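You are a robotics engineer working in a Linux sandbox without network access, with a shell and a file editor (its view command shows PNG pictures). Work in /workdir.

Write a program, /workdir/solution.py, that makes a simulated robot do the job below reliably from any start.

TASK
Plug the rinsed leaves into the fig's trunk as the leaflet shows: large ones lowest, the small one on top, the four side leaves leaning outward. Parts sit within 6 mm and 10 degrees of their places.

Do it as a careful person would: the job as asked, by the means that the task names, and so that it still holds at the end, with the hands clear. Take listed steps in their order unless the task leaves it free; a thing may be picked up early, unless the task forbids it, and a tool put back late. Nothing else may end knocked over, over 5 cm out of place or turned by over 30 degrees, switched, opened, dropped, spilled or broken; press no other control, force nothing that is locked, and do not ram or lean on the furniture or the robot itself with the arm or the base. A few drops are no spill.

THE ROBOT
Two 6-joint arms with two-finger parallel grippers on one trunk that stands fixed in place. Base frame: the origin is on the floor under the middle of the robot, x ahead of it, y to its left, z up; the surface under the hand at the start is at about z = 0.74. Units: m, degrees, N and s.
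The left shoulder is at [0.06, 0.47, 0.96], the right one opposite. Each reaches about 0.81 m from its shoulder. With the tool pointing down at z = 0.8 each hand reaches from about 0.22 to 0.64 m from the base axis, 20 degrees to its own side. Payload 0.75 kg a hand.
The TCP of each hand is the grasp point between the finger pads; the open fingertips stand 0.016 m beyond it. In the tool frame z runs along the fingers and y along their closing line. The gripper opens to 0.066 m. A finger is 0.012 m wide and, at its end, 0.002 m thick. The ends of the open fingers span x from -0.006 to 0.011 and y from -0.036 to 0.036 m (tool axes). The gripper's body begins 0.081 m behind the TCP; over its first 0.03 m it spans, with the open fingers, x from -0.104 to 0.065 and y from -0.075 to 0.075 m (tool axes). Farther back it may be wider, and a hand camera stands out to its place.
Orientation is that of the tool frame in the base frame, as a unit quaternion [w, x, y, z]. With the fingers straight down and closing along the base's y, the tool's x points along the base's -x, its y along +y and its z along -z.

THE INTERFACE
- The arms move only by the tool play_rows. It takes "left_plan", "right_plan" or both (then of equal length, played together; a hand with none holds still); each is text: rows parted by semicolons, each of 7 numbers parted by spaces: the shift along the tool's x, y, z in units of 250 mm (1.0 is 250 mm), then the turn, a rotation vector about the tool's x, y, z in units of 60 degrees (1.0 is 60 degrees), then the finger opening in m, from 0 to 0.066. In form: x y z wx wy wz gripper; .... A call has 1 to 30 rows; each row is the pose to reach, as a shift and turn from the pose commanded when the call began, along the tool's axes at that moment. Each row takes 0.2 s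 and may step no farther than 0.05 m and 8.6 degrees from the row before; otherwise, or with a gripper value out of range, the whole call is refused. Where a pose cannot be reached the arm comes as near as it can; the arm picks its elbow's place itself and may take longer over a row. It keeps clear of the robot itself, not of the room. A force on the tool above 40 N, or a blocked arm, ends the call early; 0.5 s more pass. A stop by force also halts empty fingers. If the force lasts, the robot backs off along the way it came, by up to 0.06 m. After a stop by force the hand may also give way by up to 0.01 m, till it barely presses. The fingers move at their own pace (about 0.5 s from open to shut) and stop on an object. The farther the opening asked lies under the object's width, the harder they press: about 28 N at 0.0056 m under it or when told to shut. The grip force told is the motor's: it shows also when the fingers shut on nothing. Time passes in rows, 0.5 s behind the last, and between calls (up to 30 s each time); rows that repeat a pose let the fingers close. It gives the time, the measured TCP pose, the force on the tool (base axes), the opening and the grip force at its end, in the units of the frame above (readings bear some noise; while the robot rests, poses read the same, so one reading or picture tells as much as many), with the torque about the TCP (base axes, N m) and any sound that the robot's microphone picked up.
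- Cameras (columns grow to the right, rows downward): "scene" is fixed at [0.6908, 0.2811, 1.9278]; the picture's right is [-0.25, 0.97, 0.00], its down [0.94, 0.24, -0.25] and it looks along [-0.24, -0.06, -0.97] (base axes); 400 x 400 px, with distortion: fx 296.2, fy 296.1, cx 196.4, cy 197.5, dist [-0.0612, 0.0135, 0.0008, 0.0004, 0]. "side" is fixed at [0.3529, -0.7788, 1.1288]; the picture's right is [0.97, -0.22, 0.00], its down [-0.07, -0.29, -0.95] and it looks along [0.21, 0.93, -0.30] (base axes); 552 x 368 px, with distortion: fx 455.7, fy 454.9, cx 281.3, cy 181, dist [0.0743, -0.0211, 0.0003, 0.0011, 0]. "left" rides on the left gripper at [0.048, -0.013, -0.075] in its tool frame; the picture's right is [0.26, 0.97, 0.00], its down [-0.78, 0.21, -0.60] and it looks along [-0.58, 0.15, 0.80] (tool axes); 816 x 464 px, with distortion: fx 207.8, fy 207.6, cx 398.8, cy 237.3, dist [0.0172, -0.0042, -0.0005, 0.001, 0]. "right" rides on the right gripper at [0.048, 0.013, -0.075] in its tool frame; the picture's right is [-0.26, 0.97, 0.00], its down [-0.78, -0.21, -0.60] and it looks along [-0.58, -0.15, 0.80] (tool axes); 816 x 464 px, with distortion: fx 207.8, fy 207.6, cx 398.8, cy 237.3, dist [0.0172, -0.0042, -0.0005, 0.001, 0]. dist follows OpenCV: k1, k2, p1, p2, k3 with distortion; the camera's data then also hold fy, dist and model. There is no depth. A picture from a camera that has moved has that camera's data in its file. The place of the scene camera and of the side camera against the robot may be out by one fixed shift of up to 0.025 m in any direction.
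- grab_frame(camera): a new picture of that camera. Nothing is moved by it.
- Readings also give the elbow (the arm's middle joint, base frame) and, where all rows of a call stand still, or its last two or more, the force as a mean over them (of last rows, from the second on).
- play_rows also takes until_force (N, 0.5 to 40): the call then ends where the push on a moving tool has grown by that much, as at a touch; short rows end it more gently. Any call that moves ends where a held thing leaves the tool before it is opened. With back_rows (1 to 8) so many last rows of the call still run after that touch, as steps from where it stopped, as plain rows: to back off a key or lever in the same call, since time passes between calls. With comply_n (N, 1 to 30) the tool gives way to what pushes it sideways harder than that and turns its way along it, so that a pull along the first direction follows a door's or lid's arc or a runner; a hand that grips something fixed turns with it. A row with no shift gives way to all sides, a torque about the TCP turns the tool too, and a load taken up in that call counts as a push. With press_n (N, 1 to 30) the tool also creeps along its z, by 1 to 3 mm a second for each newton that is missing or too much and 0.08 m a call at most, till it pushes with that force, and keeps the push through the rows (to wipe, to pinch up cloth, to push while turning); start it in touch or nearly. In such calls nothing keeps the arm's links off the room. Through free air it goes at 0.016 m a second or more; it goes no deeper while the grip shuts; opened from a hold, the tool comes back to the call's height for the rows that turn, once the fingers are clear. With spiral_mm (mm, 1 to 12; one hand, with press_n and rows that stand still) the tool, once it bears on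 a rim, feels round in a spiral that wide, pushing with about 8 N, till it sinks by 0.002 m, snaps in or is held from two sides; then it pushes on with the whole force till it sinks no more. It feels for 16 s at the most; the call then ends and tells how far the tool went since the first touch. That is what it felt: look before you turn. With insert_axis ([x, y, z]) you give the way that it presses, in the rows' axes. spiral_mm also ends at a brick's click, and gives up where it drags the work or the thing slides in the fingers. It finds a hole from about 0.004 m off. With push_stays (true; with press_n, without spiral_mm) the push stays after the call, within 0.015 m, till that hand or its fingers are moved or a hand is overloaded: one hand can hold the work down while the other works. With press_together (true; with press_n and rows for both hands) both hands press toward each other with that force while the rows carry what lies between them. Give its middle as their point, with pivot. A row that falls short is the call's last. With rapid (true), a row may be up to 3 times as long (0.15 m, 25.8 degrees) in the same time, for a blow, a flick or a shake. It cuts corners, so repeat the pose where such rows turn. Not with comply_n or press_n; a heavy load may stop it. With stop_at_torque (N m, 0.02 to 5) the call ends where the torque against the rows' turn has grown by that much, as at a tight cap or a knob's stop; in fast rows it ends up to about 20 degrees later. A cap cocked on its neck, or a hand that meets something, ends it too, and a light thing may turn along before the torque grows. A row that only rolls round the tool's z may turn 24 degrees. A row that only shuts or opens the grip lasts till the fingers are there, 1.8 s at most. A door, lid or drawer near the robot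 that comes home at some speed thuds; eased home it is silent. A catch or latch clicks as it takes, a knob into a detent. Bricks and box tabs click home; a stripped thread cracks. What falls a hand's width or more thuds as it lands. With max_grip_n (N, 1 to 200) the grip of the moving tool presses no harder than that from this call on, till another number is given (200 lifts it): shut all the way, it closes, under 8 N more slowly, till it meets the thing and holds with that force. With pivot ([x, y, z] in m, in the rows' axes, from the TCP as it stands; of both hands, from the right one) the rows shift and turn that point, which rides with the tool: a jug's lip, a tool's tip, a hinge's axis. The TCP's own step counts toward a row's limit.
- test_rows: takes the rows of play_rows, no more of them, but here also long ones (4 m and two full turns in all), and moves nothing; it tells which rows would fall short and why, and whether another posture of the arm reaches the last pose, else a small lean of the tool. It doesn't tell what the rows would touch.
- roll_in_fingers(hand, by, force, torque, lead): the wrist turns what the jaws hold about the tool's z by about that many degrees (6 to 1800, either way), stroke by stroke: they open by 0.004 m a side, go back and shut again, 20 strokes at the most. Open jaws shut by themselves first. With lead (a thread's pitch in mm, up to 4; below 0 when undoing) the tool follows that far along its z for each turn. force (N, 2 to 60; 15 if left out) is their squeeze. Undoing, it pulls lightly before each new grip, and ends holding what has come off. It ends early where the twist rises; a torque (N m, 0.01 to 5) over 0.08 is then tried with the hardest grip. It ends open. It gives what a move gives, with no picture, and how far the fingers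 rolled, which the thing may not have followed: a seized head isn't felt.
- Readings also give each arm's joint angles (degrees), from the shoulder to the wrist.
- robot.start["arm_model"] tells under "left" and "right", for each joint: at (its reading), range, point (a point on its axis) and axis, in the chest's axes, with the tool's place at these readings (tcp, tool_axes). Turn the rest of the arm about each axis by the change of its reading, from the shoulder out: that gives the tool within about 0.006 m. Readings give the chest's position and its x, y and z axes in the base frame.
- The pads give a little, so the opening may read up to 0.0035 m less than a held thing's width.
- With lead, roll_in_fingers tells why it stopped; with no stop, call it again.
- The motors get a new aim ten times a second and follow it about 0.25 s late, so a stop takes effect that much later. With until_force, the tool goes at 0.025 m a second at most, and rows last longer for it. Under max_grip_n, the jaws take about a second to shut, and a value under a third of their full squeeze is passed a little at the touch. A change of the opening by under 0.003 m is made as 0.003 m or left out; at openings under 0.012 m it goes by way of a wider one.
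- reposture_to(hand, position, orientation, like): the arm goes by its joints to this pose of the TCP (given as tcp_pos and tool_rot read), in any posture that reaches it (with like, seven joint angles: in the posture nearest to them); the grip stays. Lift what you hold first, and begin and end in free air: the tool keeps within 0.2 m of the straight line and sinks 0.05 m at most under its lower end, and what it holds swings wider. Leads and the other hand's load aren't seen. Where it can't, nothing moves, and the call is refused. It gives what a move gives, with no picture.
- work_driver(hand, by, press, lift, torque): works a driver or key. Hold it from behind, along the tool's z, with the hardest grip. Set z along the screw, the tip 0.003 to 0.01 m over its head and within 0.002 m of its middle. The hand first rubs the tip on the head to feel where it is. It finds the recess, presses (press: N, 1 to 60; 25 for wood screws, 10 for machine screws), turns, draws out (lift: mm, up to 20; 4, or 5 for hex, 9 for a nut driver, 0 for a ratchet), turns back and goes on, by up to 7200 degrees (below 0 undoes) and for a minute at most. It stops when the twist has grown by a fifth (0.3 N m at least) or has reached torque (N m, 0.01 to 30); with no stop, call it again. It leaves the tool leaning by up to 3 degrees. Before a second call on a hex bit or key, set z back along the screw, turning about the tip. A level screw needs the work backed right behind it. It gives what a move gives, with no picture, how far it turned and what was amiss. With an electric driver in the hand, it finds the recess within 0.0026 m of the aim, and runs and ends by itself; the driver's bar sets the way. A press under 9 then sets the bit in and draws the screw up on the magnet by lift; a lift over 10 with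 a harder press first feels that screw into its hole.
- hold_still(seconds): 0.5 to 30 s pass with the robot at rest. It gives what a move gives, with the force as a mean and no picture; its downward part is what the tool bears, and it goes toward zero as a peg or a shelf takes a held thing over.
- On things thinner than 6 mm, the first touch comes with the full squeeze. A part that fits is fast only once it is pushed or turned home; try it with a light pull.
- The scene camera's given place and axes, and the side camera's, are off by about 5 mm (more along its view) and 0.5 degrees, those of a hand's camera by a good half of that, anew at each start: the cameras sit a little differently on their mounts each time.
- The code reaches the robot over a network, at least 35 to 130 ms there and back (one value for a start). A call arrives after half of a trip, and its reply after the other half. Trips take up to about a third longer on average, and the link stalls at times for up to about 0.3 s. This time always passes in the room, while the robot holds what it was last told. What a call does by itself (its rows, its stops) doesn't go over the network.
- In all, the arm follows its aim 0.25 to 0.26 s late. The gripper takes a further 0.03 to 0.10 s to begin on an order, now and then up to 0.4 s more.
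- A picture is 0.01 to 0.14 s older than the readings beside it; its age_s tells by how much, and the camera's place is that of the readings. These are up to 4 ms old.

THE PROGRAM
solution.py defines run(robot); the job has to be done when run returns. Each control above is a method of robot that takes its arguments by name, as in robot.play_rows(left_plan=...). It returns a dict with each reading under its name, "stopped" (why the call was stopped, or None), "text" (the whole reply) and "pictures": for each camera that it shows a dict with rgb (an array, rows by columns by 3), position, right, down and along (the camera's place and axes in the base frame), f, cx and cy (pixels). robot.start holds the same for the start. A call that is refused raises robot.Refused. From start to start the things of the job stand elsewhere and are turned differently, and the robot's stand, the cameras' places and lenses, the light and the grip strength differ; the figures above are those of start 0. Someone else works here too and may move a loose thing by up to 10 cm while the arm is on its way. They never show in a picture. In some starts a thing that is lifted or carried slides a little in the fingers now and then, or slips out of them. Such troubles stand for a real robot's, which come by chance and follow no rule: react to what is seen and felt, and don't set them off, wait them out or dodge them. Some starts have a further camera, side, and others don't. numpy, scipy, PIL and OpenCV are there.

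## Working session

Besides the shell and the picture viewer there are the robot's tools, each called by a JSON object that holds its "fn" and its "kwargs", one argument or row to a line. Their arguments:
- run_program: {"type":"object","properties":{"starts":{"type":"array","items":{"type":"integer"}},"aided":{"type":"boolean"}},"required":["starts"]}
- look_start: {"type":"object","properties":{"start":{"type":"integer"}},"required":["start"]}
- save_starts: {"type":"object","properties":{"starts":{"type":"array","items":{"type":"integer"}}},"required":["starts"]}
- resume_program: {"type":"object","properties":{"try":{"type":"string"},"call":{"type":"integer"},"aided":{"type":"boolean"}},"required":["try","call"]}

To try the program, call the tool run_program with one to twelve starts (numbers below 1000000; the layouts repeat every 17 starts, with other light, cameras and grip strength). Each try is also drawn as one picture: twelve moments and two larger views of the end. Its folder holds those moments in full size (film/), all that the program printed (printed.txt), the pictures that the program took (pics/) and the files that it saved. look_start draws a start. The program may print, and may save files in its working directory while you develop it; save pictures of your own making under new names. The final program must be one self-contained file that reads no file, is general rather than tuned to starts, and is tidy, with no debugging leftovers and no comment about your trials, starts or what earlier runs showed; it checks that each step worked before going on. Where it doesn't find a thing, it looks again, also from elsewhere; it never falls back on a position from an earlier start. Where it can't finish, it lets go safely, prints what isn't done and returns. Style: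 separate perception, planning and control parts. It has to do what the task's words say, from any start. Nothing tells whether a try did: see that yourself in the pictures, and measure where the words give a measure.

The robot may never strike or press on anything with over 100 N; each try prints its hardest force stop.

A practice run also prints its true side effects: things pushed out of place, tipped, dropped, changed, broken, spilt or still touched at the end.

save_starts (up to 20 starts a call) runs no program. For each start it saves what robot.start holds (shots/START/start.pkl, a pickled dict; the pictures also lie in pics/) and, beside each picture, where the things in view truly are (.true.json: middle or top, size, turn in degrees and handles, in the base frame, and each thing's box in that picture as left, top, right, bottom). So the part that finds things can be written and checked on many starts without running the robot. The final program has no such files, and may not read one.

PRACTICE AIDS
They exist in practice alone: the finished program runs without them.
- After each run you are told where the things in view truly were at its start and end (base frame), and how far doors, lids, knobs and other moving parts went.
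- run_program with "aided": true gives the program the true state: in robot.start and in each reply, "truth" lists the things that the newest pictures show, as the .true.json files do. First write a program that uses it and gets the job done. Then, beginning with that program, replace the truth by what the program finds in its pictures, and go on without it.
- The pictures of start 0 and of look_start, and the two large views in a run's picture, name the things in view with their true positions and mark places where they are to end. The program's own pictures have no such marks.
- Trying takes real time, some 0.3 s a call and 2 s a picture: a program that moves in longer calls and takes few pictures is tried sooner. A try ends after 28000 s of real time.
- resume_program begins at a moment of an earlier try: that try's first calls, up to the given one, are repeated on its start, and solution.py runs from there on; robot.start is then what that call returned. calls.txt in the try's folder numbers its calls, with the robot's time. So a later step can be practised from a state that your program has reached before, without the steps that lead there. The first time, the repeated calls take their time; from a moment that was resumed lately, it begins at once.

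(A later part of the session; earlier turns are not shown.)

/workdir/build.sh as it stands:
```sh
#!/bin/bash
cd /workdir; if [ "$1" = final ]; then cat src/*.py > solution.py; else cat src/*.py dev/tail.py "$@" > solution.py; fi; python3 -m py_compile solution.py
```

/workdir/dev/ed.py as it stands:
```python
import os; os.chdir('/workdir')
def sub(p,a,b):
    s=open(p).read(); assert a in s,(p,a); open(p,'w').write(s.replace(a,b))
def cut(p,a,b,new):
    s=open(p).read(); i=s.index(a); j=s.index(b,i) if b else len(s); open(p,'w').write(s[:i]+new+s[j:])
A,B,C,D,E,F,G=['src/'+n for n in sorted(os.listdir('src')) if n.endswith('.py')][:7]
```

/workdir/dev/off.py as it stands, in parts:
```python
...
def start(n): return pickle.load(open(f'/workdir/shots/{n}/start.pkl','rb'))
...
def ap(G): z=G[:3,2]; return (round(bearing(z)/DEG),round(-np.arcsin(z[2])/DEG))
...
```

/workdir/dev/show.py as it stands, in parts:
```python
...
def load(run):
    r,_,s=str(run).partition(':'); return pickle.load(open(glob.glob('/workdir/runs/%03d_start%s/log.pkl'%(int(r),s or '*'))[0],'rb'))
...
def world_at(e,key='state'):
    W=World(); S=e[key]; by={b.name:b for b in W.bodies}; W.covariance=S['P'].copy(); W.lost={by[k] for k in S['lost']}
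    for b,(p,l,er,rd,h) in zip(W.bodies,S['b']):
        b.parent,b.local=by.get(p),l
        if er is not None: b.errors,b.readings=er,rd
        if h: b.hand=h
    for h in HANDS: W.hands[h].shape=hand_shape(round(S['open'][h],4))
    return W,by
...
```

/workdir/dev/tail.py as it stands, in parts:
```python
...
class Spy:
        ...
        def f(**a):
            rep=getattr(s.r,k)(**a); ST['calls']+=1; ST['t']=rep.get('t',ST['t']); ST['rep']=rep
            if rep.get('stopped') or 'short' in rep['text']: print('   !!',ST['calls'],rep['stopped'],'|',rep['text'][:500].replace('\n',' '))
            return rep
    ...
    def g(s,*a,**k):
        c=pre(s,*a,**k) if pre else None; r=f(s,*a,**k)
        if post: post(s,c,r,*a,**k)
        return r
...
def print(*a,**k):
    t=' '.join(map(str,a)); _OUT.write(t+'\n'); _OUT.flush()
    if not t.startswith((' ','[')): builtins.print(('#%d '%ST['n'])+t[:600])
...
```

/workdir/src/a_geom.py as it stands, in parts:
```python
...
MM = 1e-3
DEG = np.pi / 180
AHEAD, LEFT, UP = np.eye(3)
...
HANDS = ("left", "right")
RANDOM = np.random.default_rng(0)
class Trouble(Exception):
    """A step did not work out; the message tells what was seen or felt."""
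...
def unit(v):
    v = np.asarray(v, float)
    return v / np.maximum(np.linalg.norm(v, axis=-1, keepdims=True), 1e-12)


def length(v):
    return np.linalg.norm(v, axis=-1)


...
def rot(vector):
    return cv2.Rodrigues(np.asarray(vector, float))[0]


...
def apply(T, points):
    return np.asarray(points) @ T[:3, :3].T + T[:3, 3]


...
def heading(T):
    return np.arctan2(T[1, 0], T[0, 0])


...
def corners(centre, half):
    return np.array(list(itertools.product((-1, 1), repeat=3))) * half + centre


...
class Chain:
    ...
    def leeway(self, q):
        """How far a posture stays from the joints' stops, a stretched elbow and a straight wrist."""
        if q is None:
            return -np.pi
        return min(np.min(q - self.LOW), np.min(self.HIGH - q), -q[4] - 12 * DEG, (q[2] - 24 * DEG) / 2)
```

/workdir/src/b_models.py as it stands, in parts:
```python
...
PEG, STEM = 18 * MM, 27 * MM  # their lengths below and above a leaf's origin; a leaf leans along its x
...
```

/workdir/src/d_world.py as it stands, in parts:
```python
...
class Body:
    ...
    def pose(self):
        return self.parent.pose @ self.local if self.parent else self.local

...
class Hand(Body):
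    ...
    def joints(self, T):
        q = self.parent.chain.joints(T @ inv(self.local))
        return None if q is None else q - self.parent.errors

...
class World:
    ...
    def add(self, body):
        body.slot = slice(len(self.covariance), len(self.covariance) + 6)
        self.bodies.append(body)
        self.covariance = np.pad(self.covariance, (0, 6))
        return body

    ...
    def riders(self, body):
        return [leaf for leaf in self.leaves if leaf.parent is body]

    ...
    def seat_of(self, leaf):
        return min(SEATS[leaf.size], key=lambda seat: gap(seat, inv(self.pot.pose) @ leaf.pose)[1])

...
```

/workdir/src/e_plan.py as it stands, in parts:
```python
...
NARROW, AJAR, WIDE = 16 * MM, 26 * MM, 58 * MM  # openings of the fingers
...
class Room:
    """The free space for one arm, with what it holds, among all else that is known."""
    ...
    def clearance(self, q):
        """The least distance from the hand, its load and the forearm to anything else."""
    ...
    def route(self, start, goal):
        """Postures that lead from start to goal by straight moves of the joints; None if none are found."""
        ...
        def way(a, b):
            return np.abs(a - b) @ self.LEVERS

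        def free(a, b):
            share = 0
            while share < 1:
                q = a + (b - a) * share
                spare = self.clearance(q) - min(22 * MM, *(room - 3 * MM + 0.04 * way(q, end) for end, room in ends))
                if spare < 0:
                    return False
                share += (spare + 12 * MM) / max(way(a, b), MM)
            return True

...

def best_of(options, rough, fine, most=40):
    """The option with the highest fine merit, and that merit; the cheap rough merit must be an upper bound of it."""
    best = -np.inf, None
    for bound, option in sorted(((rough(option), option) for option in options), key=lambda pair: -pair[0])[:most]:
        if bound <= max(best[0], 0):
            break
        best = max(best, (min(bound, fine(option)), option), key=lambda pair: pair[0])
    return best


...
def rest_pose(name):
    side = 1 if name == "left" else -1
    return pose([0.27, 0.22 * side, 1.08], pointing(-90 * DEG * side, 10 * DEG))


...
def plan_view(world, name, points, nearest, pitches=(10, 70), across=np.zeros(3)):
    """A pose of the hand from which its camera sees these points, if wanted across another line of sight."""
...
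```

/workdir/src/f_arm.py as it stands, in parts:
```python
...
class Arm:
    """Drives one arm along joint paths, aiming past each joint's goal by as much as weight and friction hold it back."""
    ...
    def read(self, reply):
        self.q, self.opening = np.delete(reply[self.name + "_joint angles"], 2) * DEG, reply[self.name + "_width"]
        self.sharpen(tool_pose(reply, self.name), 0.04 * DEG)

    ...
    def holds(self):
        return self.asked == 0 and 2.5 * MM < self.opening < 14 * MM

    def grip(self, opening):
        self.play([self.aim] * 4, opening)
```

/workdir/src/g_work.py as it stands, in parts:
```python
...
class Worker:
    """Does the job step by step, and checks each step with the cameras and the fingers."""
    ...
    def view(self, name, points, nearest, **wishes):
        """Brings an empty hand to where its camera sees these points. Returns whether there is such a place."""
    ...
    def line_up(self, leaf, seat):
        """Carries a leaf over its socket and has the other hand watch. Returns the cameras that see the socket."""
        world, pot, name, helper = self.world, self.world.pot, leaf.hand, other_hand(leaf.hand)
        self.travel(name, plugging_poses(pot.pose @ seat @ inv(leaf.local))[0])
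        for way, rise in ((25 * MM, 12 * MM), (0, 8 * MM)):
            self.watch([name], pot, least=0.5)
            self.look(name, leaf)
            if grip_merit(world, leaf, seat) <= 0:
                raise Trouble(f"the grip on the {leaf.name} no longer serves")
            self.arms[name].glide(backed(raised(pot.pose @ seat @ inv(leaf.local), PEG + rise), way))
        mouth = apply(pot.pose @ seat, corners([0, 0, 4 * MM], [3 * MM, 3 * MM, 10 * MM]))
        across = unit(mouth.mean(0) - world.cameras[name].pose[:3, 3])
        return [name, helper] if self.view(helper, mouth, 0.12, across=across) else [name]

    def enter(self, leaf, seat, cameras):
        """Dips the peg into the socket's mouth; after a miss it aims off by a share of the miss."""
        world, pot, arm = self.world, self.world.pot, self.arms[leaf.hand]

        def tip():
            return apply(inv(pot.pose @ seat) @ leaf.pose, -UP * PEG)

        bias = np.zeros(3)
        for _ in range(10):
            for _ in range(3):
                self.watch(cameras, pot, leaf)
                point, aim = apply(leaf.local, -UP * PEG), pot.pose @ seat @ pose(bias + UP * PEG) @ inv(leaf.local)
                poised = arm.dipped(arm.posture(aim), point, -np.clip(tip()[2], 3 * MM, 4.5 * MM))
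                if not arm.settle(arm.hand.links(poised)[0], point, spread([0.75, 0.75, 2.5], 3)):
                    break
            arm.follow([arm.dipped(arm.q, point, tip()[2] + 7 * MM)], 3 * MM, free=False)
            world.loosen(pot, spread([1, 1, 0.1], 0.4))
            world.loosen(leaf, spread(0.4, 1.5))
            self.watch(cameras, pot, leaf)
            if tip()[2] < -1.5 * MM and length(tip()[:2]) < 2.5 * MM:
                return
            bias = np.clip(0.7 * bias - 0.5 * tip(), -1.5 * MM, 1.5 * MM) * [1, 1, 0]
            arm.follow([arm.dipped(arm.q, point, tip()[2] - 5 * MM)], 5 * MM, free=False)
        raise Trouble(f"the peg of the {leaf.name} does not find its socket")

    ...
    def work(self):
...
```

```bash
cd /workdir; f=runs/025_start29/trace.txt; awk '/#224 /{f=1} f' $f | grep -v 'hand: True' | grep -E '^\[|^ \[|Trying|tip .* -?0\.[0-9]\] |tip .*-[0-9]\.[0-9]\] |tip.* -0\. \]| l sees' | sed 's/  */ /g' | cut -c1-110 | head -60; python3 dev/show.py 25:29 188,204,216,270,272,274 2.2 100
```

```text
 in seat [-0.4 0.1 17.9 -1.1 0.9 2.2] tip [-0.7 -0.3 -0.1] pot tilt 0.6
Trying again: the peg of the medium leaf of the short block does not find its socket.
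[c537 t782 r887 cpu111] recover 
 [c537 t782 r887 cpu111] withdraw left
 [c537 t782 r887 cpu111] rest left
 [c539 t787 r893 cpu111] withdraw right
 [c541 t792 r896 cpu111] rest right
 [c543 t796 r900 cpu111] withdraw left
 [c543 t796 r900 cpu111] rest left
 [c544 t797 r900 cpu111] withdraw right
 [c544 t797 r900 cpu111] rest right
[c545 t798 r901 cpu111] survey 
[c546 t798 r902 cpu112] plant medium leaf of the short block
[c546 t798 r902 cpu112] line_up medium leaf of the short block
 [c546 t798 r902 cpu112] travel right
 [c553 t807 r914 cpu113] view left
[c553 t807 r915 cpu113] enter medium leaf of the short block
 in seat [-1.8 1.4 18.3 -0.1 0.7 0. ] tip [-2. 1.4 0.3] pot tilt 0.5
 in seat [ 0.8 0.7 17.5 -0.4 1.3 0.6] tip [ 0.4 0.6 -0.5] pot tilt 0.5
 in seat [-0.5 0.5 18.1 -0.2 2.1 0.6] tip [-1.1 0.4 0.1] pot tilt 0.5
 in seat [-0. -0.4 18.2 1.1 0.1 1.2] tip [-0.1 -0.1 0.2] pot tilt 0.5
 in seat [-0.7 0.2 18.3 0.6 -0.8 1.4] tip [-0.4 0.4 0.3] pot tilt 0.5
 in seat [ 0.1 0.4 17.6 0. -0.8 1.1] tip [ 0.3 0.4 -0.4] pot tilt 0.5
 in seat [ 0.1 0.3 17.7 -0.3 -0. 1.2] tip [ 0.1 0.2 -0.3] pot tilt 0.5
 in seat [-1. 0.4 18.2 -1.1 0.3 1.2] tip [-1.1 0. 0.2] pot tilt 0.5
 in seat [-0.5 0.4 18.1 1.1 0.3 0.9] tip [-0.6 0.7 0.1] pot tilt 0.5
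Trying again: the peg of the medium leaf of the short block does not find its socket.
[c690 t969 r1085 cpu126] recover 
 [c690 t969 r1085 cpu126] withdraw left
 [c690 t969 r1085 cpu126] rest left
 [c691 t970 r1085 cpu126] withdraw right
 [c693 t974 r1089 cpu126] rest right
 [c695 t978 r1092 cpu126] withdraw left
 [c695 t978 r1092 cpu126] rest left
 [c696 t979 r1092 cpu126] withdraw right
 [c696 t979 r1092 cpu126] rest right
[c697 t980 r1093 cpu126] survey 
[c698 t980 r1094 cpu127] plant medium leaf of the short block
[c698 t980 r1094 cpu127] line_up medium leaf of the short block
 [c698 t980 r1094 cpu127] travel right
 [c705 t990 r1106 cpu128] view left
[c707 t1000 r1114 cpu129] enter medium leaf of the short block
 #275 l sees pot: True n265 s0.88 m1 [ 0.2 5.5 -4.2 1.6 0.3 0.6]
 #275 l sees medium leaf: True n169 s0.85 WIDE(0.27) m5 [ 0. -1.7 -3.3 -0.7 5.8 -8.5]
 #277 l sees pot: True n246 s0.87 m7 [ 0. -3.2 1.8 -0.4 0. 0.1]
 #277 l sees medium leaf: True n167 s0.81 WIDE(0.77) m2 [-0.2 -1.8 -0.5 -0.3 0.7 -0.8]
 #279 l sees pot: True n254 s0.88 m3 [-1.8 -2.2 0.5 -0.2 0.5 0.4]
 #279 l sees medium leaf: True n160 s0.88 WIDE(0.83) m1 [-0.1 -0.9 0.4 0.2 0.6 -0.5]
 #281 l sees pot: True n250 s0.87 m1 [-1.7 -0.1 -0.7 0.2 0.4 0.2]
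 #281 l sees medium leaf: True n140 s0.82 m1 [-0.1 -0.1 0. -0.2 0.1 -0.9]
 in seat [-0.6 -0.2 14.5 1.1 -0. -2.4] tip [-0.6 0.1 -3.5] pot tilt 0.4
[c723 t1015 r1135 cpu132] push_home medium leaf of the short block
 [c725 t1020 r1139 cpu132] let_go right
 #283 l sees pot: True n247 s0.92 m0 [ 0. 0.2 -0.1 -0. 0.2 0.1]
 #283 l sees medium leaf: False n138 s0.40 m2 [-0.4 -0. -0.6 -0.6 2.3 -0.9]
[c730 t1026 r1145 cpu133] survey 
[c731 t1026 r1146 cpu133] plant small leaf of the long block
[c731 t1026 r1146 cpu133] draw small leaf of the long block
 [c731 t1026 r1146 cpu133] take left small leaf of the long block long block
 [c731 t1026 r1146 cpu133] travel left
```

View /workdir/tmp/a.png

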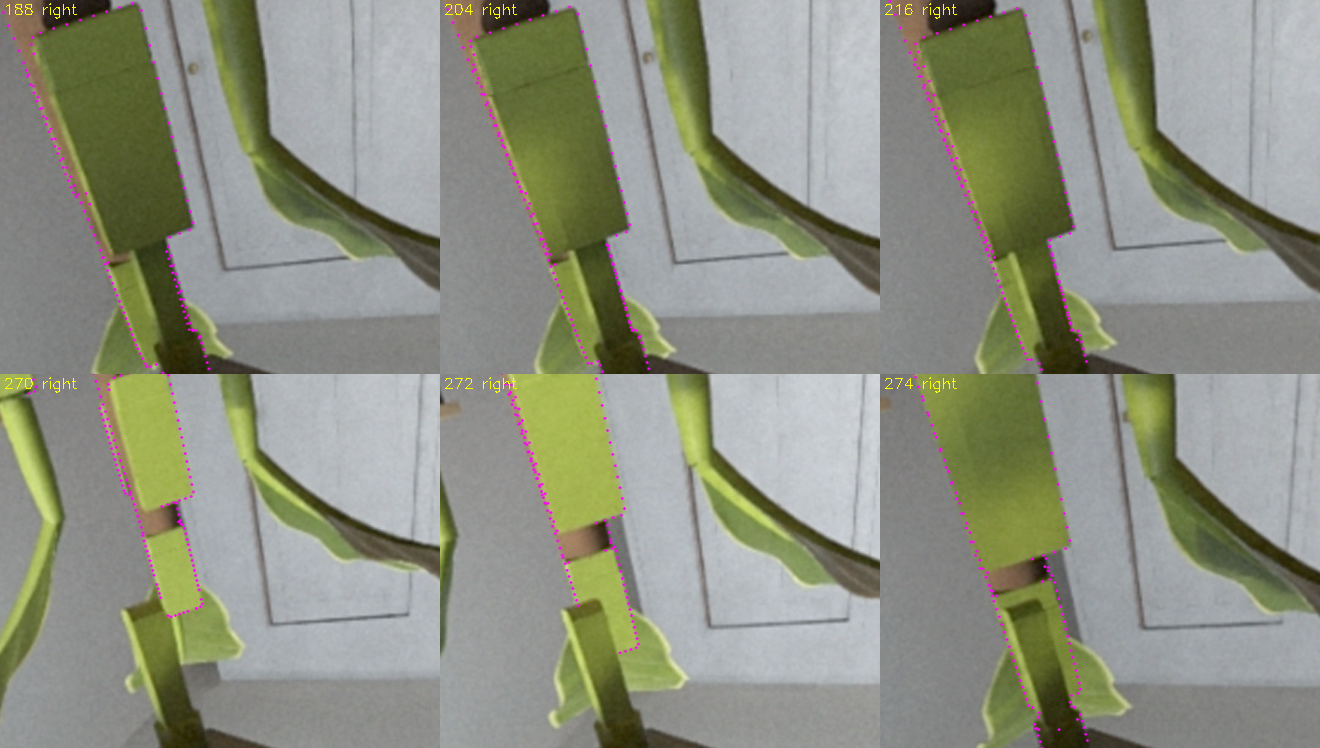

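```bash
cd /workdir; cat > tmp/v1.py <<'E'
import os; os.environ['OMP_NUM_THREADS']=os.environ['OPENBLAS_NUM_THREADS']='1'
exec(open('/workdir/dev/show.py').read())
L={e['n']:e for e in load('25:29')['log']}
W,by=world_at(L[185]); W.limit=.76; leaf=by['medium leaf of the short block']; seat=W.seat_of(leaf)
print('pot',W.pot.pose[:3,3],heading(W.pot.pose)/DEG,'seat',(W.pot.pose@seat)[:3,3],'hand r',W.hands['right'].pose[:3,2],'l',W.hands['left'].pose[:3,3])
mouth = apply(W.pot.pose @ seat, corners([0, 0, 4 * MM], [3 * MM, 3 * MM, 10 * MM]))
across = unit(mouth.mean(0) - W.cameras['right'].pose[:3, 3])
for near in (.12,.12,.12,.12,.19,.19,.19,.19,.26,.26):
    t=time.time(); T=plan_view(W,'left',mouth,near,across=across)
    if T is None: print(near,None,time.time()-t); continue
    h=W.hands['left']; t1=time.time(); p=Room(W,'left',WIDE).route(h.parent.readings,h.joints(T)); eye=apply(T,W.cameras['left'].local[:3,3])
    print(near,ap(T),T[:3,3],'d %.3f'%length(eye-mouth.mean(0)),'across %.2f'%(unit(mouth.mean(0)-eye)@across),'t %.1f'%(t1-t),p and len(p),'%.1f'%(time.time()-t1))
W,by=world_at(L[55]); W.limit=.76; h=W.hands['left']; print(h.parent.readings/DEG,h.joints(rest_pose('left'))/DEG,Room(W,'left').clearance(h.parent.readings), W.hands['right'].pose[:3,3], h.pose[:3,3])
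for k in range(6):
    t=time.time(); p=Room(W,'left').route(h.parent.readings,h.joints(rest_pose('left'))); print(p and len(p),time.time()-t)
E
python3 tmp/v1.py; grep -c 'enter' runs/02[45]*/trace.txt | wc -l; for f in runs/02[45]*/trace.txt; do grep -A1 -E '^ \[.*view' $f | grep -E '^ ?\[c' | awk -v f=$f '{c=$1} /view/{p=c} /enter/{if(c==p) print f,$0}'; done; f=runs/025_start32/trace.txt; n=$(grep -n 'no free way' $f | head -1 | cut -d: -f1); sed -n "$((n-8)),$((n+18))p" $f | cut -c1-100
```

```text
pot [ 0.5  -0.06  0.74] 49.805139792096945 seat [ 0.48 -0.08  0.89] hand r [0.4  0.91 0.07] l [0.3  0.05 0.91]
0.12 (-21, 42) [ 0.43 -0.05  0.97] d 0.179 across 0.01 t 0.1 4 2.3
0.12 (-15, 21) [ 0.38 -0.07  0.94] d 0.190 across 0.01 t 0.2 3 0.2
0.12 None 0.3352649211883545
0.12 None 0.3350851535797119
0.19 (-22, 46) [ 0.41 -0.04  0.99] d 0.209 across -0.04 t 0.1 3 0.4
0.19 (-19, 16) [ 0.34 -0.04  0.94] d 0.237 across -0.03 t 0.1 3 0.2
0.19 (-19, 18) [ 0.36 -0.05  0.94] d 0.219 across -0.05 t 0.1 3 0.2
0.19 (-20, 19) [ 0.38 -0.06  0.94] d 0.193 across -0.05 t 0.1 4 0.5
0.26 (-28, 10) [0.33 0.02 0.92] d 0.266 across 0.08 t 0.1 3 0.5
0.26 (-26, 20) [0.32 0.01 0.96] d 0.278 across -0.03 t 0.1 4 0.1
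[ 71.71  51.39  87.27  70.94 -73.37 -43.01] [ 12.66 -19.38 139.4  -87.86 -75.37  58.58] 0.02326738929485861 [ 0.45 -0.1   0.95] [ 0.4  -0.02  0.87]
None 15.24694299697876
4 4.136882066726685
None 15.984544038772583
4 2.264075756072998
3 16.45265007019043
5 0.5781021118164062
18
runs/024_start20/trace.txt [c380 t563 r715 cpu74] enter medium leaf of the short block
runs/024_start21/trace.txt [c300 t433 r531 cpu61] enter medium leaf of the long block
runs/024_start22/trace.txt [c391 t589 r755 cpu82] enter medium leaf of the short block
runs/024_start27/trace.txt [c387 t556 r703 cpu72] enter medium leaf of the short block
runs/025_start29/trace.txt [c404 t627 r713 cpu99] enter medium leaf of the short block
runs/025_start29/trace.txt [c553 t807 r915 cpu113] enter medium leaf of the short block
runs/025_start32/trace.txt [c447 t681 r770 cpu95] enter medium leaf of the short block
runs/025_start42/trace.txt [c425 t588 r656 cpu81] enter medium leaf of the short block
[c604 t915 r1022 cpu118] survey 
   #252 s sees pot: True n380 s0.73 m1 [-0.4  0.  -0.5 -0.1  0.2  0.8]
   #252 s sees long block: True n109 s0.72 m1 [-0.1  0.1  0.   0.   0.   0.1]
   #252 s sees short block: True n22 s0.95 m0 [-0.1 -0.1  0.1 -0.   0.  -0. ]
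[c605 t915 r1023 cpu119] put_pot_back 
[c605 t915 r1023 cpu119] push_pot left
 [c605 t915 r1023 cpu119] travel left
 [c605 t915 r1023 cpu119] rest right
Trying again: there is no free way for the left arm.
[c606 t919 r1032 cpu126] recover 
 [c606 t919 r1032 cpu126] withdraw left
    glide l [ 0.  -0.5  0.4  0.3] F [ 5. -6. -5.]
    glide l [ 0.6  0.2 -0.8  0.3] F [ 4. -6. -6.]
 [c608 t931 r1036 cpu126] rest left
 [c610 t938 r1039 cpu126] withdraw right
 [c610 t938 r1039 cpu126] rest right
 [c611 t939 r1040 cpu126] withdraw left
 [c611 t939 r1040 cpu126] rest left
 [c612 t940 r1040 cpu126] withdraw right
 [c612 t940 r1040 cpu126] rest right
[c613 t941 r1040 cpu126] survey 
   #253 s sees pot: True n433 s0.78 m0 [-0.2  0.1 -0.2 -0.   0.1 -0.1]
   #253 s sees long block: True n143 s0.73 m1 [-0.   0.1 -0.1  0.  -0.   0.1]
   #253 s sees short block: True n82 s0.77 m1 [-0.2 -0.1  0.2 -0.  -0.   0. ]
[c614 t941 r1041 cpu127] put_pot_back 
[c614 t941 r1042 cpu127] push_pot left
 [c614 t941 r1042 cpu127] travel left
```

```bash
cd /workdir; cp src/e_plan.py tmp/e_old.py; cat > tmp/e.py <<'E'
exec(open('dev/ed.py').read())
cut(E,'        def free(a, b):','def best_of','''        def free_share(a, b):
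            done = share = 0
            while share < 1:
                q = a + (b - a) * share
                spare = self.clearance(q) - min(22 * MM, *(room - 3 * MM + 0.04 * way(q, end) for end, room in ends))
                if spare < 0:
                    return done
                done, share = share, share + (spare + 12 * MM) / max(way(a, b), MM)
            return 1

        def grow(tree, via):
            for path in sorted(tree, key=lambda path: 0.1 * len(path) + way(path[-1], via))[:2]:
                if (share := free_share(path[-1], via)) == 1:
                    tree.append(path + [via])
                    return tree[-1]
                if share * way(path[-1], via) > 50 * MM:
                    tree.append(path + [path[-1] + 0.7 * share * (via - path[-1])])
            return None

        def shortened(path):
            far = next((k for k in range(len(path) - 1, 1, -1) if free_share(path[0], path[k]) == 1), 1)
            return [path[far]] + (shortened(path[far:]) if far < len(path) - 1 else [])

        if free_share(start, goal) == 1:
            return [goal]
        trees = [[start]], [[goal]]
        for width in np.linspace(8, 50, 400) * DEG:
            near = start + (goal - start) * np.clip(RANDOM.uniform(-0.3, 1.3), 0, 1)
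            via = near + width * (RANDOM.normal(size=6) * [0.6, 0.5, 0.5, 1, 1, 1] + [-0.2, -0.7, 0, 0, 0, 0])
            if self.chain.leeway(via) > 0 and self.clearance(via) > 22 * MM:
                out, back = (grow(tree, via) for tree in trees)
                if out and back:
                    return shortened(out + back[-2::-1])
        return None


''')
E
python3 tmp/e.py; cat > tmp/r1.py <<'E'
import os; os.environ['OMP_NUM_THREADS']=os.environ['OPENBLAS_NUM_THREADS']='1'
exec(open('/workdir/dev/show.py').read())
New=Room; g=dict(globals()); exec(open('/workdir/tmp/e_old.py').read(),g); Old=g['Room']
def job(r):
    out=[]
    for e in load(r)['log']:
        if e['name']!='scene' or e['n']<10: continue
        W,by=world_at(e); W.limit=.76
        for n in HANDS:
            h=W.hands[n]; a,b=h.parent.readings,h.joints(rest_pose(n)); row=[]
            for R in (Old,New):
                t=time.time(); p=R(W,n).route(a,b); row+=[len(p) if p else 0,time.time()-t,np.abs(np.diff([a]+p,axis=0)).sum(0)@Room.LEVERS if p else 0]
                if p and len(p)==1: break
            else: out.append((r,e['n'],n,row))
    return out
import multiprocessing as mp
O=sum(mp.Pool(2).map(job,['25:%d'%k for k in (29,30,31,32,33,42)]),[]); X=np.array([o[3] for o in O])
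print(len(X),'fails',(X[:,[0,3]]==0).sum(0),'mean',X.mean(0))
for o in O:
    if max(o[3][1],o[3][4])>3: print(o[:3],np.array(o[3]))
E
timeout 570 python3 tmp/r1.py
```

```text
44 fails [2 1] mean [2.61 1.75 3.02 2.23 0.79 3.11]
('25:29', 55, 'left') [ 4.   15.82  5.12  2.    2.99  3.62]
('25:30', 249, 'right') [4.   6.06 4.82 3.   3.03 4.03]
('25:31', 190, 'left') [0.   8.59 0.   3.   3.68 4.4 ]
('25:32', 103, 'right') [0.   5.93 0.   0.   4.67 0.  ]
('25:32', 252, 'left') [3.   4.2  3.67 2.   1.37 3.27]
('25:33', 148, 'left') [3.   3.38 3.67 3.   1.29 3.74]
('25:42', 152, 'left') [4.   3.18 3.46 3.   0.95 3.96]
('25:42', 251, 'right') [ 3.   12.65  6.23  3.    1.86  4.1 ]
```

```bash
cd /workdir; cat dev/st2.py | head -30; python3 dev/st2.py 25 | tail -40; for s in 30 31 32 33 42; do echo $s; grep -A22 -E 'push_pot|carry_pot' runs/025_start$s/trace.txt | grep -E 'push_pot|carry_pot|sees pot' | tail -n +5| sed 's/  */ /g' | cut -c1-90; done
```

```text
"""st2.py RUN: entering and pushing"""
import sys,glob,re,numpy as np
for d in sorted(glob.glob('/workdir/runs/%03d_start*'%int(sys.argv[1]))):
    L=open(d+'/trace.txt').read().split('\n'); blocks=[]
    for l in L:
        if l.startswith('['): blocks.append([l])
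        elif blocks: blocks[-1].append(l)
    for k,b in enumerate(blocks):
        if ' push_home' not in b[0]: continue
        en=blocks[k-1] if ' enter' in blocks[k-1][0] else []
        num=lambda s:np.array(s.split(),float)
        seats=[[num(x) for x in re.findall(r'\[(.*?)\]',l)] for l in en if 'in seat' in l]
        dips=[s for s in seats if s[1][2]<1.6]
        gl=[]
        for l in b:
            if 'let_go' in l: break
            if 'glide' in l: x=re.findall(r'\[(.*?)\]',l); gl.append((num(x[0]),num(x[1])))
        push=[3,8,14,22]; st=sum(int(x) for l in en for x in re.findall(r' x(\d) ',l))
        lf=[l for l in b if 'leaf' in l and 'sees' in l]; z=[re.findall(r'\[(.*?)\]',l)[0].split()[2] for l in lf if '[' in l]
        print(d[-2:],b[0].split('push_home ')[1][:1]+b[0].split()[-2][0],'looks%d dips%d settles%d'%(len(seats),len(dips),st),'tip',seats[-1][1] if seats else '', 'tilt',seats[-1][0][3:5] if seats else '','|',' '.join('%.0f(%.0fN)'%(g[0][2]-p,g[1][2]) for g,p in zip(gl[:-1],push)),'| z',z[:1])
29 ll looks3 dips1 settles2 tip [ 0.4  0.2 -7.4] tilt [-0.7 -1.2] | -0(8N) | z ['1.1']
29 ls looks4 dips1 settles5 tip [ 0.2 -0.3 -6.6] tilt [-0.4  0.1] | -0(5N) | z ['0.3']
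29 ml looks4 dips1 settles5 tip [ 0.1  0.4 -2.6] tilt [ 1.1 -0.2] | -0(4N) | z ['0.6']
29 ms looks4 dips1 settles7 tip [-0.6  0.1 -3.5] tilt [ 1.1 -0. ] | -1(4N) | z ['-0.5']
29 sl looks3 dips1 settles3 tip [-0.1 -0.4 -5.5] tilt [-1.2 -1.1] | 0(0N) | z ['0.7']
30 ll looks4 dips1 settles9 tip [-0.3  0.4 -2.5] tilt [-0.9  0.1] | -0(5N) | z ['-2.3']
30 ls looks8 dips2 settles28 tip [-0.4  0.1 -3. ] tilt [-0.2 -0.3] | 1(3N) | z ['0.3']
30 ml looks8 dips2 settles16 tip [-0.6  0.8 -2.4] tilt [-0.3 -0.1] | 14(10N) -1(5N) | z ['-1.1']
30 ms looks4 dips1 settles4 tip [ 0.7 -0.6 -2.6] tilt [-0.7  0.2] | -0(3N) | z ['0.3']
30 sl looks8 dips2 settles30 tip [ 0.3  0.3 -2.4] tilt [1.2 0.9] | 0(6N) | z ['0.1']
31 ll looks3 dips1 settles1 tip [-0.1 -0.  -2.7] tilt [ 1.3 -0.3] | 0(5N) | z ['-0.4']
31 ls looks4 dips1 settles3 tip [ 0.5  0.4 -5. ] tilt [0.8 0. ] | 0(6N) | z ['-0.4']
31 ml looks4 dips1 settles8 tip [-1.1 -0.8 -2.4] tilt [ 0.3 -0.4] | 5(6N) -0(7N) | z ['-0.3']
31 ms looks4 dips1 settles5 tip [ 0.2 -0.3 -5.9] tilt [-0.3  0.3] | 0(4N) | z ['-0.4']
31 sl looks3 dips1 settles2 tip [-0.2 -0.1 -4.6] tilt [-0.8 -0.6] | -2(6N) | z ['-1.5']
32 ll looks4 dips1 settles7 tip [-0.3 -0.6 -5.9] tilt [1.3 0.9] | -0(5N) | z ['0.3']
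32 ls looks4 dips1 settles6 tip [ 0.5 -0.4 -2.3] tilt [-0.1 -0.3] | -1(2N) | z ['-0.5']
32 ml looks4 dips1 settles3 tip [-0.2 -0.  -2.4] tilt [0.1 0.3] | 0(4N) | z ['-0.1']
32 ms looks4 dips1 settles6 tip [-0.4 -0.3 -1.8] tilt [0.3 1.9] | -1(3N) | z ['-0.8']
32 sl looks4 dips1 settles12 tip [ 0.2  1.2 -2.4] tilt [-0.1 -1.6] | -1(2N) | z ['-0.8']
33 ll looks4 dips1 settles7 tip [ 0.   0.8 -1.9] tilt [ 1.2 -0.5] | -0(5N) | z ['0.7']
33 ls looks4 dips1 settles4 tip [ 0.7  0.2 -4.7] tilt [-0.4 -0.9] | 0(6N) | z ['-0.3']
33 ml looks4 dips1 settles2 tip [ 0.  -0.3 -4. ] tilt [-1.3  0.6] | -0(5N) | z ['-0.1']
33 ms looks4 dips1 settles6 tip [-0.2  0.6 -7.1] tilt [-2.4 -0.4] | -0(2N) | z ['-0.4']
33 sl looks4 dips1 settles18 tip [ 0.5 -0.4 -7.3] tilt [-2.  -1.4] | -0(2N) | z ['1.3']
42 ll looks4 dips1 settles6 tip [ 0.2  0.8 -3.4] tilt [1.6 0.7] | -0(4N) | z ['-0.6']
42 ls looks3 dips1 settles2 tip [ 0.1  0.3 -7.7] tilt [ 0.2 -1.2] | 1(7N) | z ['0.']
42 ml looks3 dips1 settles3 tip [-1.3 -1.  -4. ] tilt [ 0.3 -0.8] | 1(3N) 1(7N) | z ['-0.7']
42 ms looks8 dips4 settles11 tip [-1.   1.1 -7.4] tilt [-1.4 -0.9] | 1(4N) | z ['0.2']
42 sl looks4 dips1 settles6 tip [ 0.4  0.5 -2. ] tilt [-0.2 -1.2] | -0(2N) | z ['-0.7']
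30
 #9 r sees pot: True n255 s0.96 m1 [ 0. -1. -0.1 -0. 0. 0. ]
 #10 r sees pot: True n261 s0.97 m0 [ 0.1 0.2 0. 0. -0. -0. ]
[c581 t830 r917 cpu101] carry_pot 
 #242 r sees pot: True n240 s0.90 m1 [ 1.5 -1.1 -0.4 0.1 -1. -0.6]
 #243 r sees pot: True n201 s0.81 m1 [-0.9 -0.7 -0.1 -0.1 0.4 0.1]
 #244 r sees pot: True n198 s0.86 m2 [-1.3 0.1 0.4 0.1 0.6 0. ]
 #245 r sees pot: True n193 s0.97 m1 [-0. -0.3 0.3 -0.1 0.2 0.2]
 #246 r sees pot: True n190 s0.94 m0 [-0.3 0.1 -0.4 0. 0.1 0. ]
 #247 r sees pot: True n188 s0.95 m0 [-0.1 0.1 0.2 0. 0.1 0. ]
31
 #9 r sees pot: True n255 s0.91 m0 [ 0.1 0.6 -0.1 0.1 -0. -0.1]
 #10 r sees pot: True n257 s0.91 m0 [-0.1 -0. -0.2 0.1 -0. -0. ]
[c450 t675 r751 cpu94] carry_pot 
 #210 l sees pot: True n258 s0.61 m1 [ 2.6 -0.2 0.6 0. -0.1 0.8]
 #211 l sees pot: True n237 s0.51 m0 [ 0.1 -0.8 -0.3 -0.2 0.1 -0.1]
 #212 l sees pot: True n220 s0.60 m0 [-0.3 0.2 0.5 0. 0.1 -0. ]
 #213 l sees pot: True n200 s0.61 m0 [ 0.3 -0.2 -0.1 -0.1 -0.1 -0.1]
 #214 l sees pot: True n202 s0.60 m0 [ 0.2 0.1 -0.2 0.1 -0.1 -0.1]
 #215 l sees pot: True n202 s0.61 m0 [ 0. -0.1 -0.1 0. -0. -0. ]
[c484 t741 r808 cpu98] push_pot left
 #218 l sees pot: True n252 s0.84 m1 [-2.3 0.7 0.5 -0.2 0.6 -0.5]
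 #219 l sees pot: True n295 s0.83 m2 [ 1.3 -0.2 0.9 -0.1 -0.4 0.1]
 #220 l sees pot: True n251 s0.87 m1 [-5.2 0.9 -0.6 0.1 0.8 3. ]
 #221 s sees pot: True n296 s0.72 m4 [-0.4 -0.3 0.1 -0. -0.1 2. ]
 #223 r sees pot: True n210 s0.81 m2 [ 1.6 -0.5 -0.7 0.3 0.7 -0.5]
32
 #9 r sees pot: True n293 s0.94 m0 [-0.2 0.1 0.1 0. 0. 0. ]
 #10 r sees pot: True n293 s0.94 m0 [-0.1 -0. 0.2 0. 0. 0. ]
[c576 t855 r967 cpu114] carry_pot 
 #246 l sees pot: True n239 s0.67 m1 [ 2.6 -0.2 2.2 0. -1. -0.9]
 #247 l sees pot: True n256 s0.55 m1 [-0.8 -1. 0.1 -0.3 0.2 0.1]
 #248 l sees pot: True n243 s0.55 m1 [-0.5 -0.7 0.1 -0.3 0.3 0.2]
 #249 l sees pot: True n228 s0.67 m0 [-0.5 -0.1 0.1 0. 0.1 -0.1]
 #250 l sees pot: True n235 s0.63 m0 [-0.1 0.2 0.1 -0. 0. -0. ]
[c605 t915 r1023 cpu119] push_pot left
 #253 s sees pot: True n433 s0.78 m0 [-0.2 0.1 -0.2 -0. 0.1 -0.1]
[c614 t941 r1042 cpu127] push_pot left
 #254 l sees pot: True n256 s0.93 m1 [ 2.8 -0.7 -0. 0.3 -0.7 -0.6]
 #255 l sees pot: True n290 s0.85 m1 [-0.7 -0.6 0.4 -0. -0.1 -0.1]
 #256 l sees pot: True n280 s0.89 m1 [ 5.2 -0.1 -0.7 -0.1 0.2 1. ]
 #257 s sees pot: True n437 s0.67 m0 [ 0.2 0.4 -0.2 0. 0. 0.4]
33
 #9 r sees pot: True n276 s0.98 m1 [ 1. 0.1 0.6 -0. -0. -0.1]
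 #10 r sees pot: True n278 s0.98 m0 [-0.1 0. -0.3 0. 0. -0.1]
[c557 t764 r890 cpu115] push_pot right
 #247 r sees pot: True n221 s0.77 m1 [ 0.9 -3.1 2.8 0.8 -0.6 0.6]
 #248 r sees pot: True n303 s0.80 m1 [ 1. 0. -0.9 0.1 -0.3 -0.2]
 #249 r sees pot: True n219 s0.78 m2 [-0.6 -2.2 -2.4 0.1 -0.4 10.4]
 #250 s sees pot: True n335 s0.85 m0 [-1.1 0.2 -0.1 0. -0. 0.1]
42
 #9 r sees pot: True n277 s0.90 m0 [-0.3 -0. 0.2 -0. -0. -0. ]
 #10 r sees pot: True n275 s0.90 m0 [-0. -0.2 0.1 -0. -0. -0. ]
 #11 r sees pot: True n283 s0.88 m0 [ 0.1 -0. -0.1 0. 0. -0. ]
[c564 t770 r859 cpu103] push_pot right
 #248 r sees pot: True n285 s0.91 m0 [ 1. -0.6 3.9 -0.1 0.1 -0.7]
 #249 r sees pot: True n289 s0.79 m0 [-0.5 -0.1 -0.7 0. -0.1 -0. ]
 #250 r sees pot: True n266 s0.92 m0 [-0.2 0.9 -0.5 0.1 0.3 4.7]
 #251 s sees pot: True n337 s0.82 m0 [-0.7 0.2 -0.1 0.1 0. 0.3]
```

```bash
cd /workdir; cat > tmp/e.py <<'E'
exec(open('dev/ed.py').read())
sub(G,'''        return [name, helper] if self.view(helper, mouth, 0.12, across=across) else [name]''','''        helped = any(self.view(helper, mouth, nearest, across=across) for nearest in (0.12, 0.12, 0.18, 0.18, 0.24))
        return [name, helper] if helped else [name]''')
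sub(G,'''        """Dips the peg into the socket's mouth; after a miss it aims off by a share of the miss."""''','''        """Dips the peg into the socket's mouth; after misses it aims off against them, and along a widening spiral."""''')
sub(G,'''        bias = np.zeros(3)
        for _ in range(10):''','''        bias = np.zeros(3)
        for misses in range(9):
            spiral = rot(UP * misses * 137 * DEG) @ AHEAD * max(misses - 2, 0) ** 0.5 * MM''')
sub(G,'pose(bias + UP * PEG)','pose(bias + spiral + UP * PEG)')
sub(G,'0.7 * bias - 0.5 * tip()','0.7 * bias - 0.5 * (tip() - spiral)')
E
python3 tmp/e.py; cat > dev/tr3.py <<'E'
def trial(w):
    W=w.world; rg=np.random.default_rng(int(w.robot.start['left_tcp_pos'][0]*1e4)); done=set(); f=Arm.follow; cnt={}
    def follow(s,path,pace,opening=None,free=True):
        r=W.riders(s.hand)
        if r and s.holds() and r[0] not in done and pace>20*MM:
            k=cnt[r[0]]=cnt.get(r[0],rg.integers(0,2)+1)-1
            if k<=0 or r[0].size=='large':
                done.add(r[0]); sh=rg.uniform(.05,1); f(s,[s.q+(path[0]-s.q)*sh],pace,opening,free)
                print('DROP',r[0].name,np.round(r[0].pose[:3,3],3),'share %.2f'%sh); s.grip(AJAR); s.grip(0); raise Trouble('slipped out')
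        f(s,path,pace,opening,free)
    Arm.follow=follow; Worker.MOST_STEPS=18
    w.work()
E
./build.sh dev/tr3.py
```

```text
(no output)
```

{"fn": "run_program", "kwargs": {
  "starts": [34,35,36]
}}

```text
start 34: the program ran to its end; ended at 694 s after 331 calls; force stops 0; side effects: none; picture: runs/026_start34/film.png
truly, at the start (base frame, m): potted fig trunk middle [0.593, -0.051, 0.829], turned -85.0 degrees; medium fig leaf middle [0.523, 0.287, 0.8], turned 10.0 degrees; small fig leaf middle [0.518, 0.18, 0.801], turned 10.0 degrees; large fig leaf middle [0.579, 0.084, 0.795], turned 10.0 degrees; large fig leaf middle [0.521, -0.213, 0.795], turned 1.0 degrees; medium fig leaf middle [0.501, -0.318, 0.8], turned 1.0 degrees; drying block middle [0.463, -0.266, 0.751], turned -89.0 degrees; drying block middle [0.504, 0.177, 0.751], turned -80.0 degrees
truly, at the end (base frame, m): potted fig trunk middle [0.462, -0.032, 0.829], turned -47.0 degrees; medium fig leaf middle [0.523, 0.287, 0.8], turned 10.0 degrees; small fig leaf middle [0.518, 0.18, 0.801], turned 10.0 degrees; large fig leaf middle [0.788, -0.203, 0.779], turned -126.0 degrees; large fig leaf middle [0.521, -0.213, 0.795], turned 1.0 degrees; medium fig leaf middle [0.501, -0.318, 0.8], turned 1.0 degrees; drying block middle [0.463, -0.266, 0.751], turned -89.0 degrees; drying block middle [0.504, 0.178, 0.751], turned -80.0 degrees
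#18 DROP large leaf of the long block [0.58 0.07 0.92] share 0.23
#18 Trying again: slipped out.
#23 Trying again: the right wrist would have to turn over.
#27 Trying again: the large leaf of the long block lies out of reach.
#30 Trying again: the large leaf of the long block lies out of reach.
#36 Trying again: the large leaf of the long block is not where it was expected.
#41 Trying again: the large leaf of the long block lies out of reach.
#44 Trying again: the large leaf of the long block lies out of reach.
#47 Trying again: the large leaf of the long block lies out of reach.
#52 Trying again: the right wrist would have to turn over.
#61 Trying again: the large leaf of the long block lies out of reach.
#64 Trying again: the large leaf of the long block lies out of reach.
#68 Trying again: the large leaf of the long block lies out of reach.
#72 Trying again: the large leaf of the long block lies out of reach.
#76 Trying again: the large leaf of the long block lies out of reach.
#79 Trying again: the large leaf of the long block lies out of reach.
#82 Trying again: the large leaf of the long block lies out of reach.
#85 Trying again: the large leaf of the long block lies out of reach.
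#88 Trying again: the large leaf of the long block lies out of reach.
#88 undone ['large leaf of the long block', 'large leaf of the short block', 'medium leaf of the long block', 'medium leaf of the short block', 'small leaf of the long block'] back False [130.  39.] END calls 331 pics 88 t 694.1 real 471 cpu 82

start 35: the program ran to its end; ended at 599 s after 401 calls; force stops 0; side effects: none; picture: runs/026_start35/film.png
truly, at the start (base frame, m): potted fig trunk middle [0.585, -0.07, 0.829], turned -76.0 degrees; medium fig leaf middle [0.498, 0.267, 0.8], turned 18.0 degrees; small fig leaf middle [0.508, 0.16, 0.801], turned 18.0 degrees; large fig leaf middle [0.582, 0.073, 0.795], turned 18.0 degrees; large fig leaf middle [0.479, -0.225, 0.795], turned 20.0 degrees; medium fig leaf middle [0.494, -0.331, 0.8], turned 20.0 degrees; drying block middle [0.442, -0.294, 0.751], turned -70.0 degrees
truly, at the end (base frame, m): potted fig trunk middle [0.537, -0.065, 0.829], turned -26.0 degrees; medium fig leaf middle [0.498, 0.268, 0.8], turned 18.0 degrees; small fig leaf middle [0.507, 0.161, 0.801], turned 18.0 degrees; large fig leaf middle [0.46, -0.026, 0.891], turned 154.0 degrees; large fig leaf middle [0.395, -0.037, 0.745], turned 155.0 degrees; medium fig leaf middle [0.494, -0.331, 0.8], turned 19.0 degrees; drying block middle [0.442, -0.294, 0.751], turned -71.0 degrees; drying block middle [0.494, 0.156, 0.751], turned -72.0 degrees
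#9 Trying again: the left wrist would have to turn over.
#24 DROP large leaf of the long block [0.51 0.05 0.79] share 0.10
#24 Trying again: slipped out.
#81 DROP large leaf of the short block [ 0.41 -0.22  0.81] share 0.11
#81 Trying again: slipped out.
#84 Trying again: the large leaf of the short block lies out of reach.
#87 Trying again: the large leaf of the short block lies out of reach.
#90 Trying again: the large leaf of the short block lies out of reach.
#93 Trying again: the large leaf of the short block lies out of reach.
#96 Trying again: the large leaf of the short block lies out of reach.
#99 Trying again: the large leaf of the short block lies out of reach.
#102 Trying again: the large leaf of the short block lies out of reach.
#105 Trying again: the large leaf of the short block lies out of reach.
#108 Trying again: the large leaf of the short block lies out of reach.
#111 Trying again: the large leaf of the short block lies out of reach.
#114 Trying again: the large leaf of the short block lies out of reach.
#117 Trying again: the large leaf of the short block lies out of reach.
#120 Trying again: the large leaf of the short block lies out of reach.
#123 Trying again: the large leaf of the short block lies out of reach.
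#123 undone ['large leaf of the short block', 'medium leaf of the long block', 'medium leaf of the short block', 'small leaf of the long block'] back False [48. 49.] END calls 401 pics 123 t 599.1 real 500 cpu 83

start 36: the program ran to its end; ended at 545 s after 332 calls; force stops 0; side effects: none; picture: runs/026_start36/film.png
truly, at the start (base frame, m): potted fig trunk middle [0.595, -0.037, 0.829], turned -77.0 degrees; medium fig leaf middle [0.443, 0.304, 0.8], turned 9.0 degrees; small fig leaf middle [0.437, 0.197, 0.801], turned 9.0 degrees; large fig leaf middle [0.498, 0.1, 0.795], turned 9.0 degrees; large fig leaf middle [0.482, -0.195, 0.795], turned 19.0 degrees; medium fig leaf middle [0.496, -0.301, 0.8], turned 19.0 degrees; drying block middle [0.423, 0.194, 0.751], turned -81.0 degrees; drying block middle [0.444, -0.264, 0.751], turned -71.0 degrees
truly, at the end (base frame, m): potted fig trunk middle [0.493, -0.01, 0.829], turned -46.0 degrees; medium fig leaf middle [0.443, 0.304, 0.8], turned 9.0 degrees; small fig leaf middle [0.437, 0.197, 0.801], turned 9.0 degrees; large fig leaf middle [0.432, 0.051, 0.891], turned 134.0 degrees; large fig leaf middle [0.539, -0.185, 0.778], turned 68.0 degrees; medium fig leaf middle [0.496, -0.301, 0.8], turned 19.0 degrees; drying block middle [0.443, -0.264, 0.751], turned -71.0 degrees; drying block middle [0.423, 0.195, 0.751], turned -81.0 degrees
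#16 DROP large leaf of the long block [0.49 0.16 0.91] share 0.92
#16 Trying again: slipped out.
#69 DROP large leaf of the short block [ 0.36 -0.02  0.92] share 0.79
#69 Trying again: slipped out.
#72 Trying again: the large leaf of the short block lies out of reach.
#75 Trying again: the large leaf of the short block lies out of reach.
#78 Trying again: the large leaf of the short block lies out of reach.
#82 Trying again: the large leaf of the short block is not where it was expected.
#86 Trying again: the large leaf of the short block lies out of reach.
#89 Trying again: the large leaf of the short block lies out of reach.
#92 Trying again: the large leaf of the short block lies out of reach.
#96 Trying again: the large leaf of the short block lies out of reach.
#99 Trying again: the large leaf of the short block lies out of reach.
#102 Trying again: the large leaf of the short block lies out of reach.
#105 Trying again: the large leaf of the short block lies out of reach.
#108 Trying again: the large leaf of the short block lies out of reach.
#111 Trying again: the large leaf of the short block lies out of reach.
#114 Trying again: the large leaf of the short block lies out of reach.
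#117 Trying again: the large leaf of the short block lies out of reach.
#117 undone ['large leaf of the short block', 'medium leaf of the long block', 'medium leaf of the short block', 'small leaf of the long block'] back False [112.  33.] END calls 332 pics 117 t 545.0 real 456 cpu 80
```

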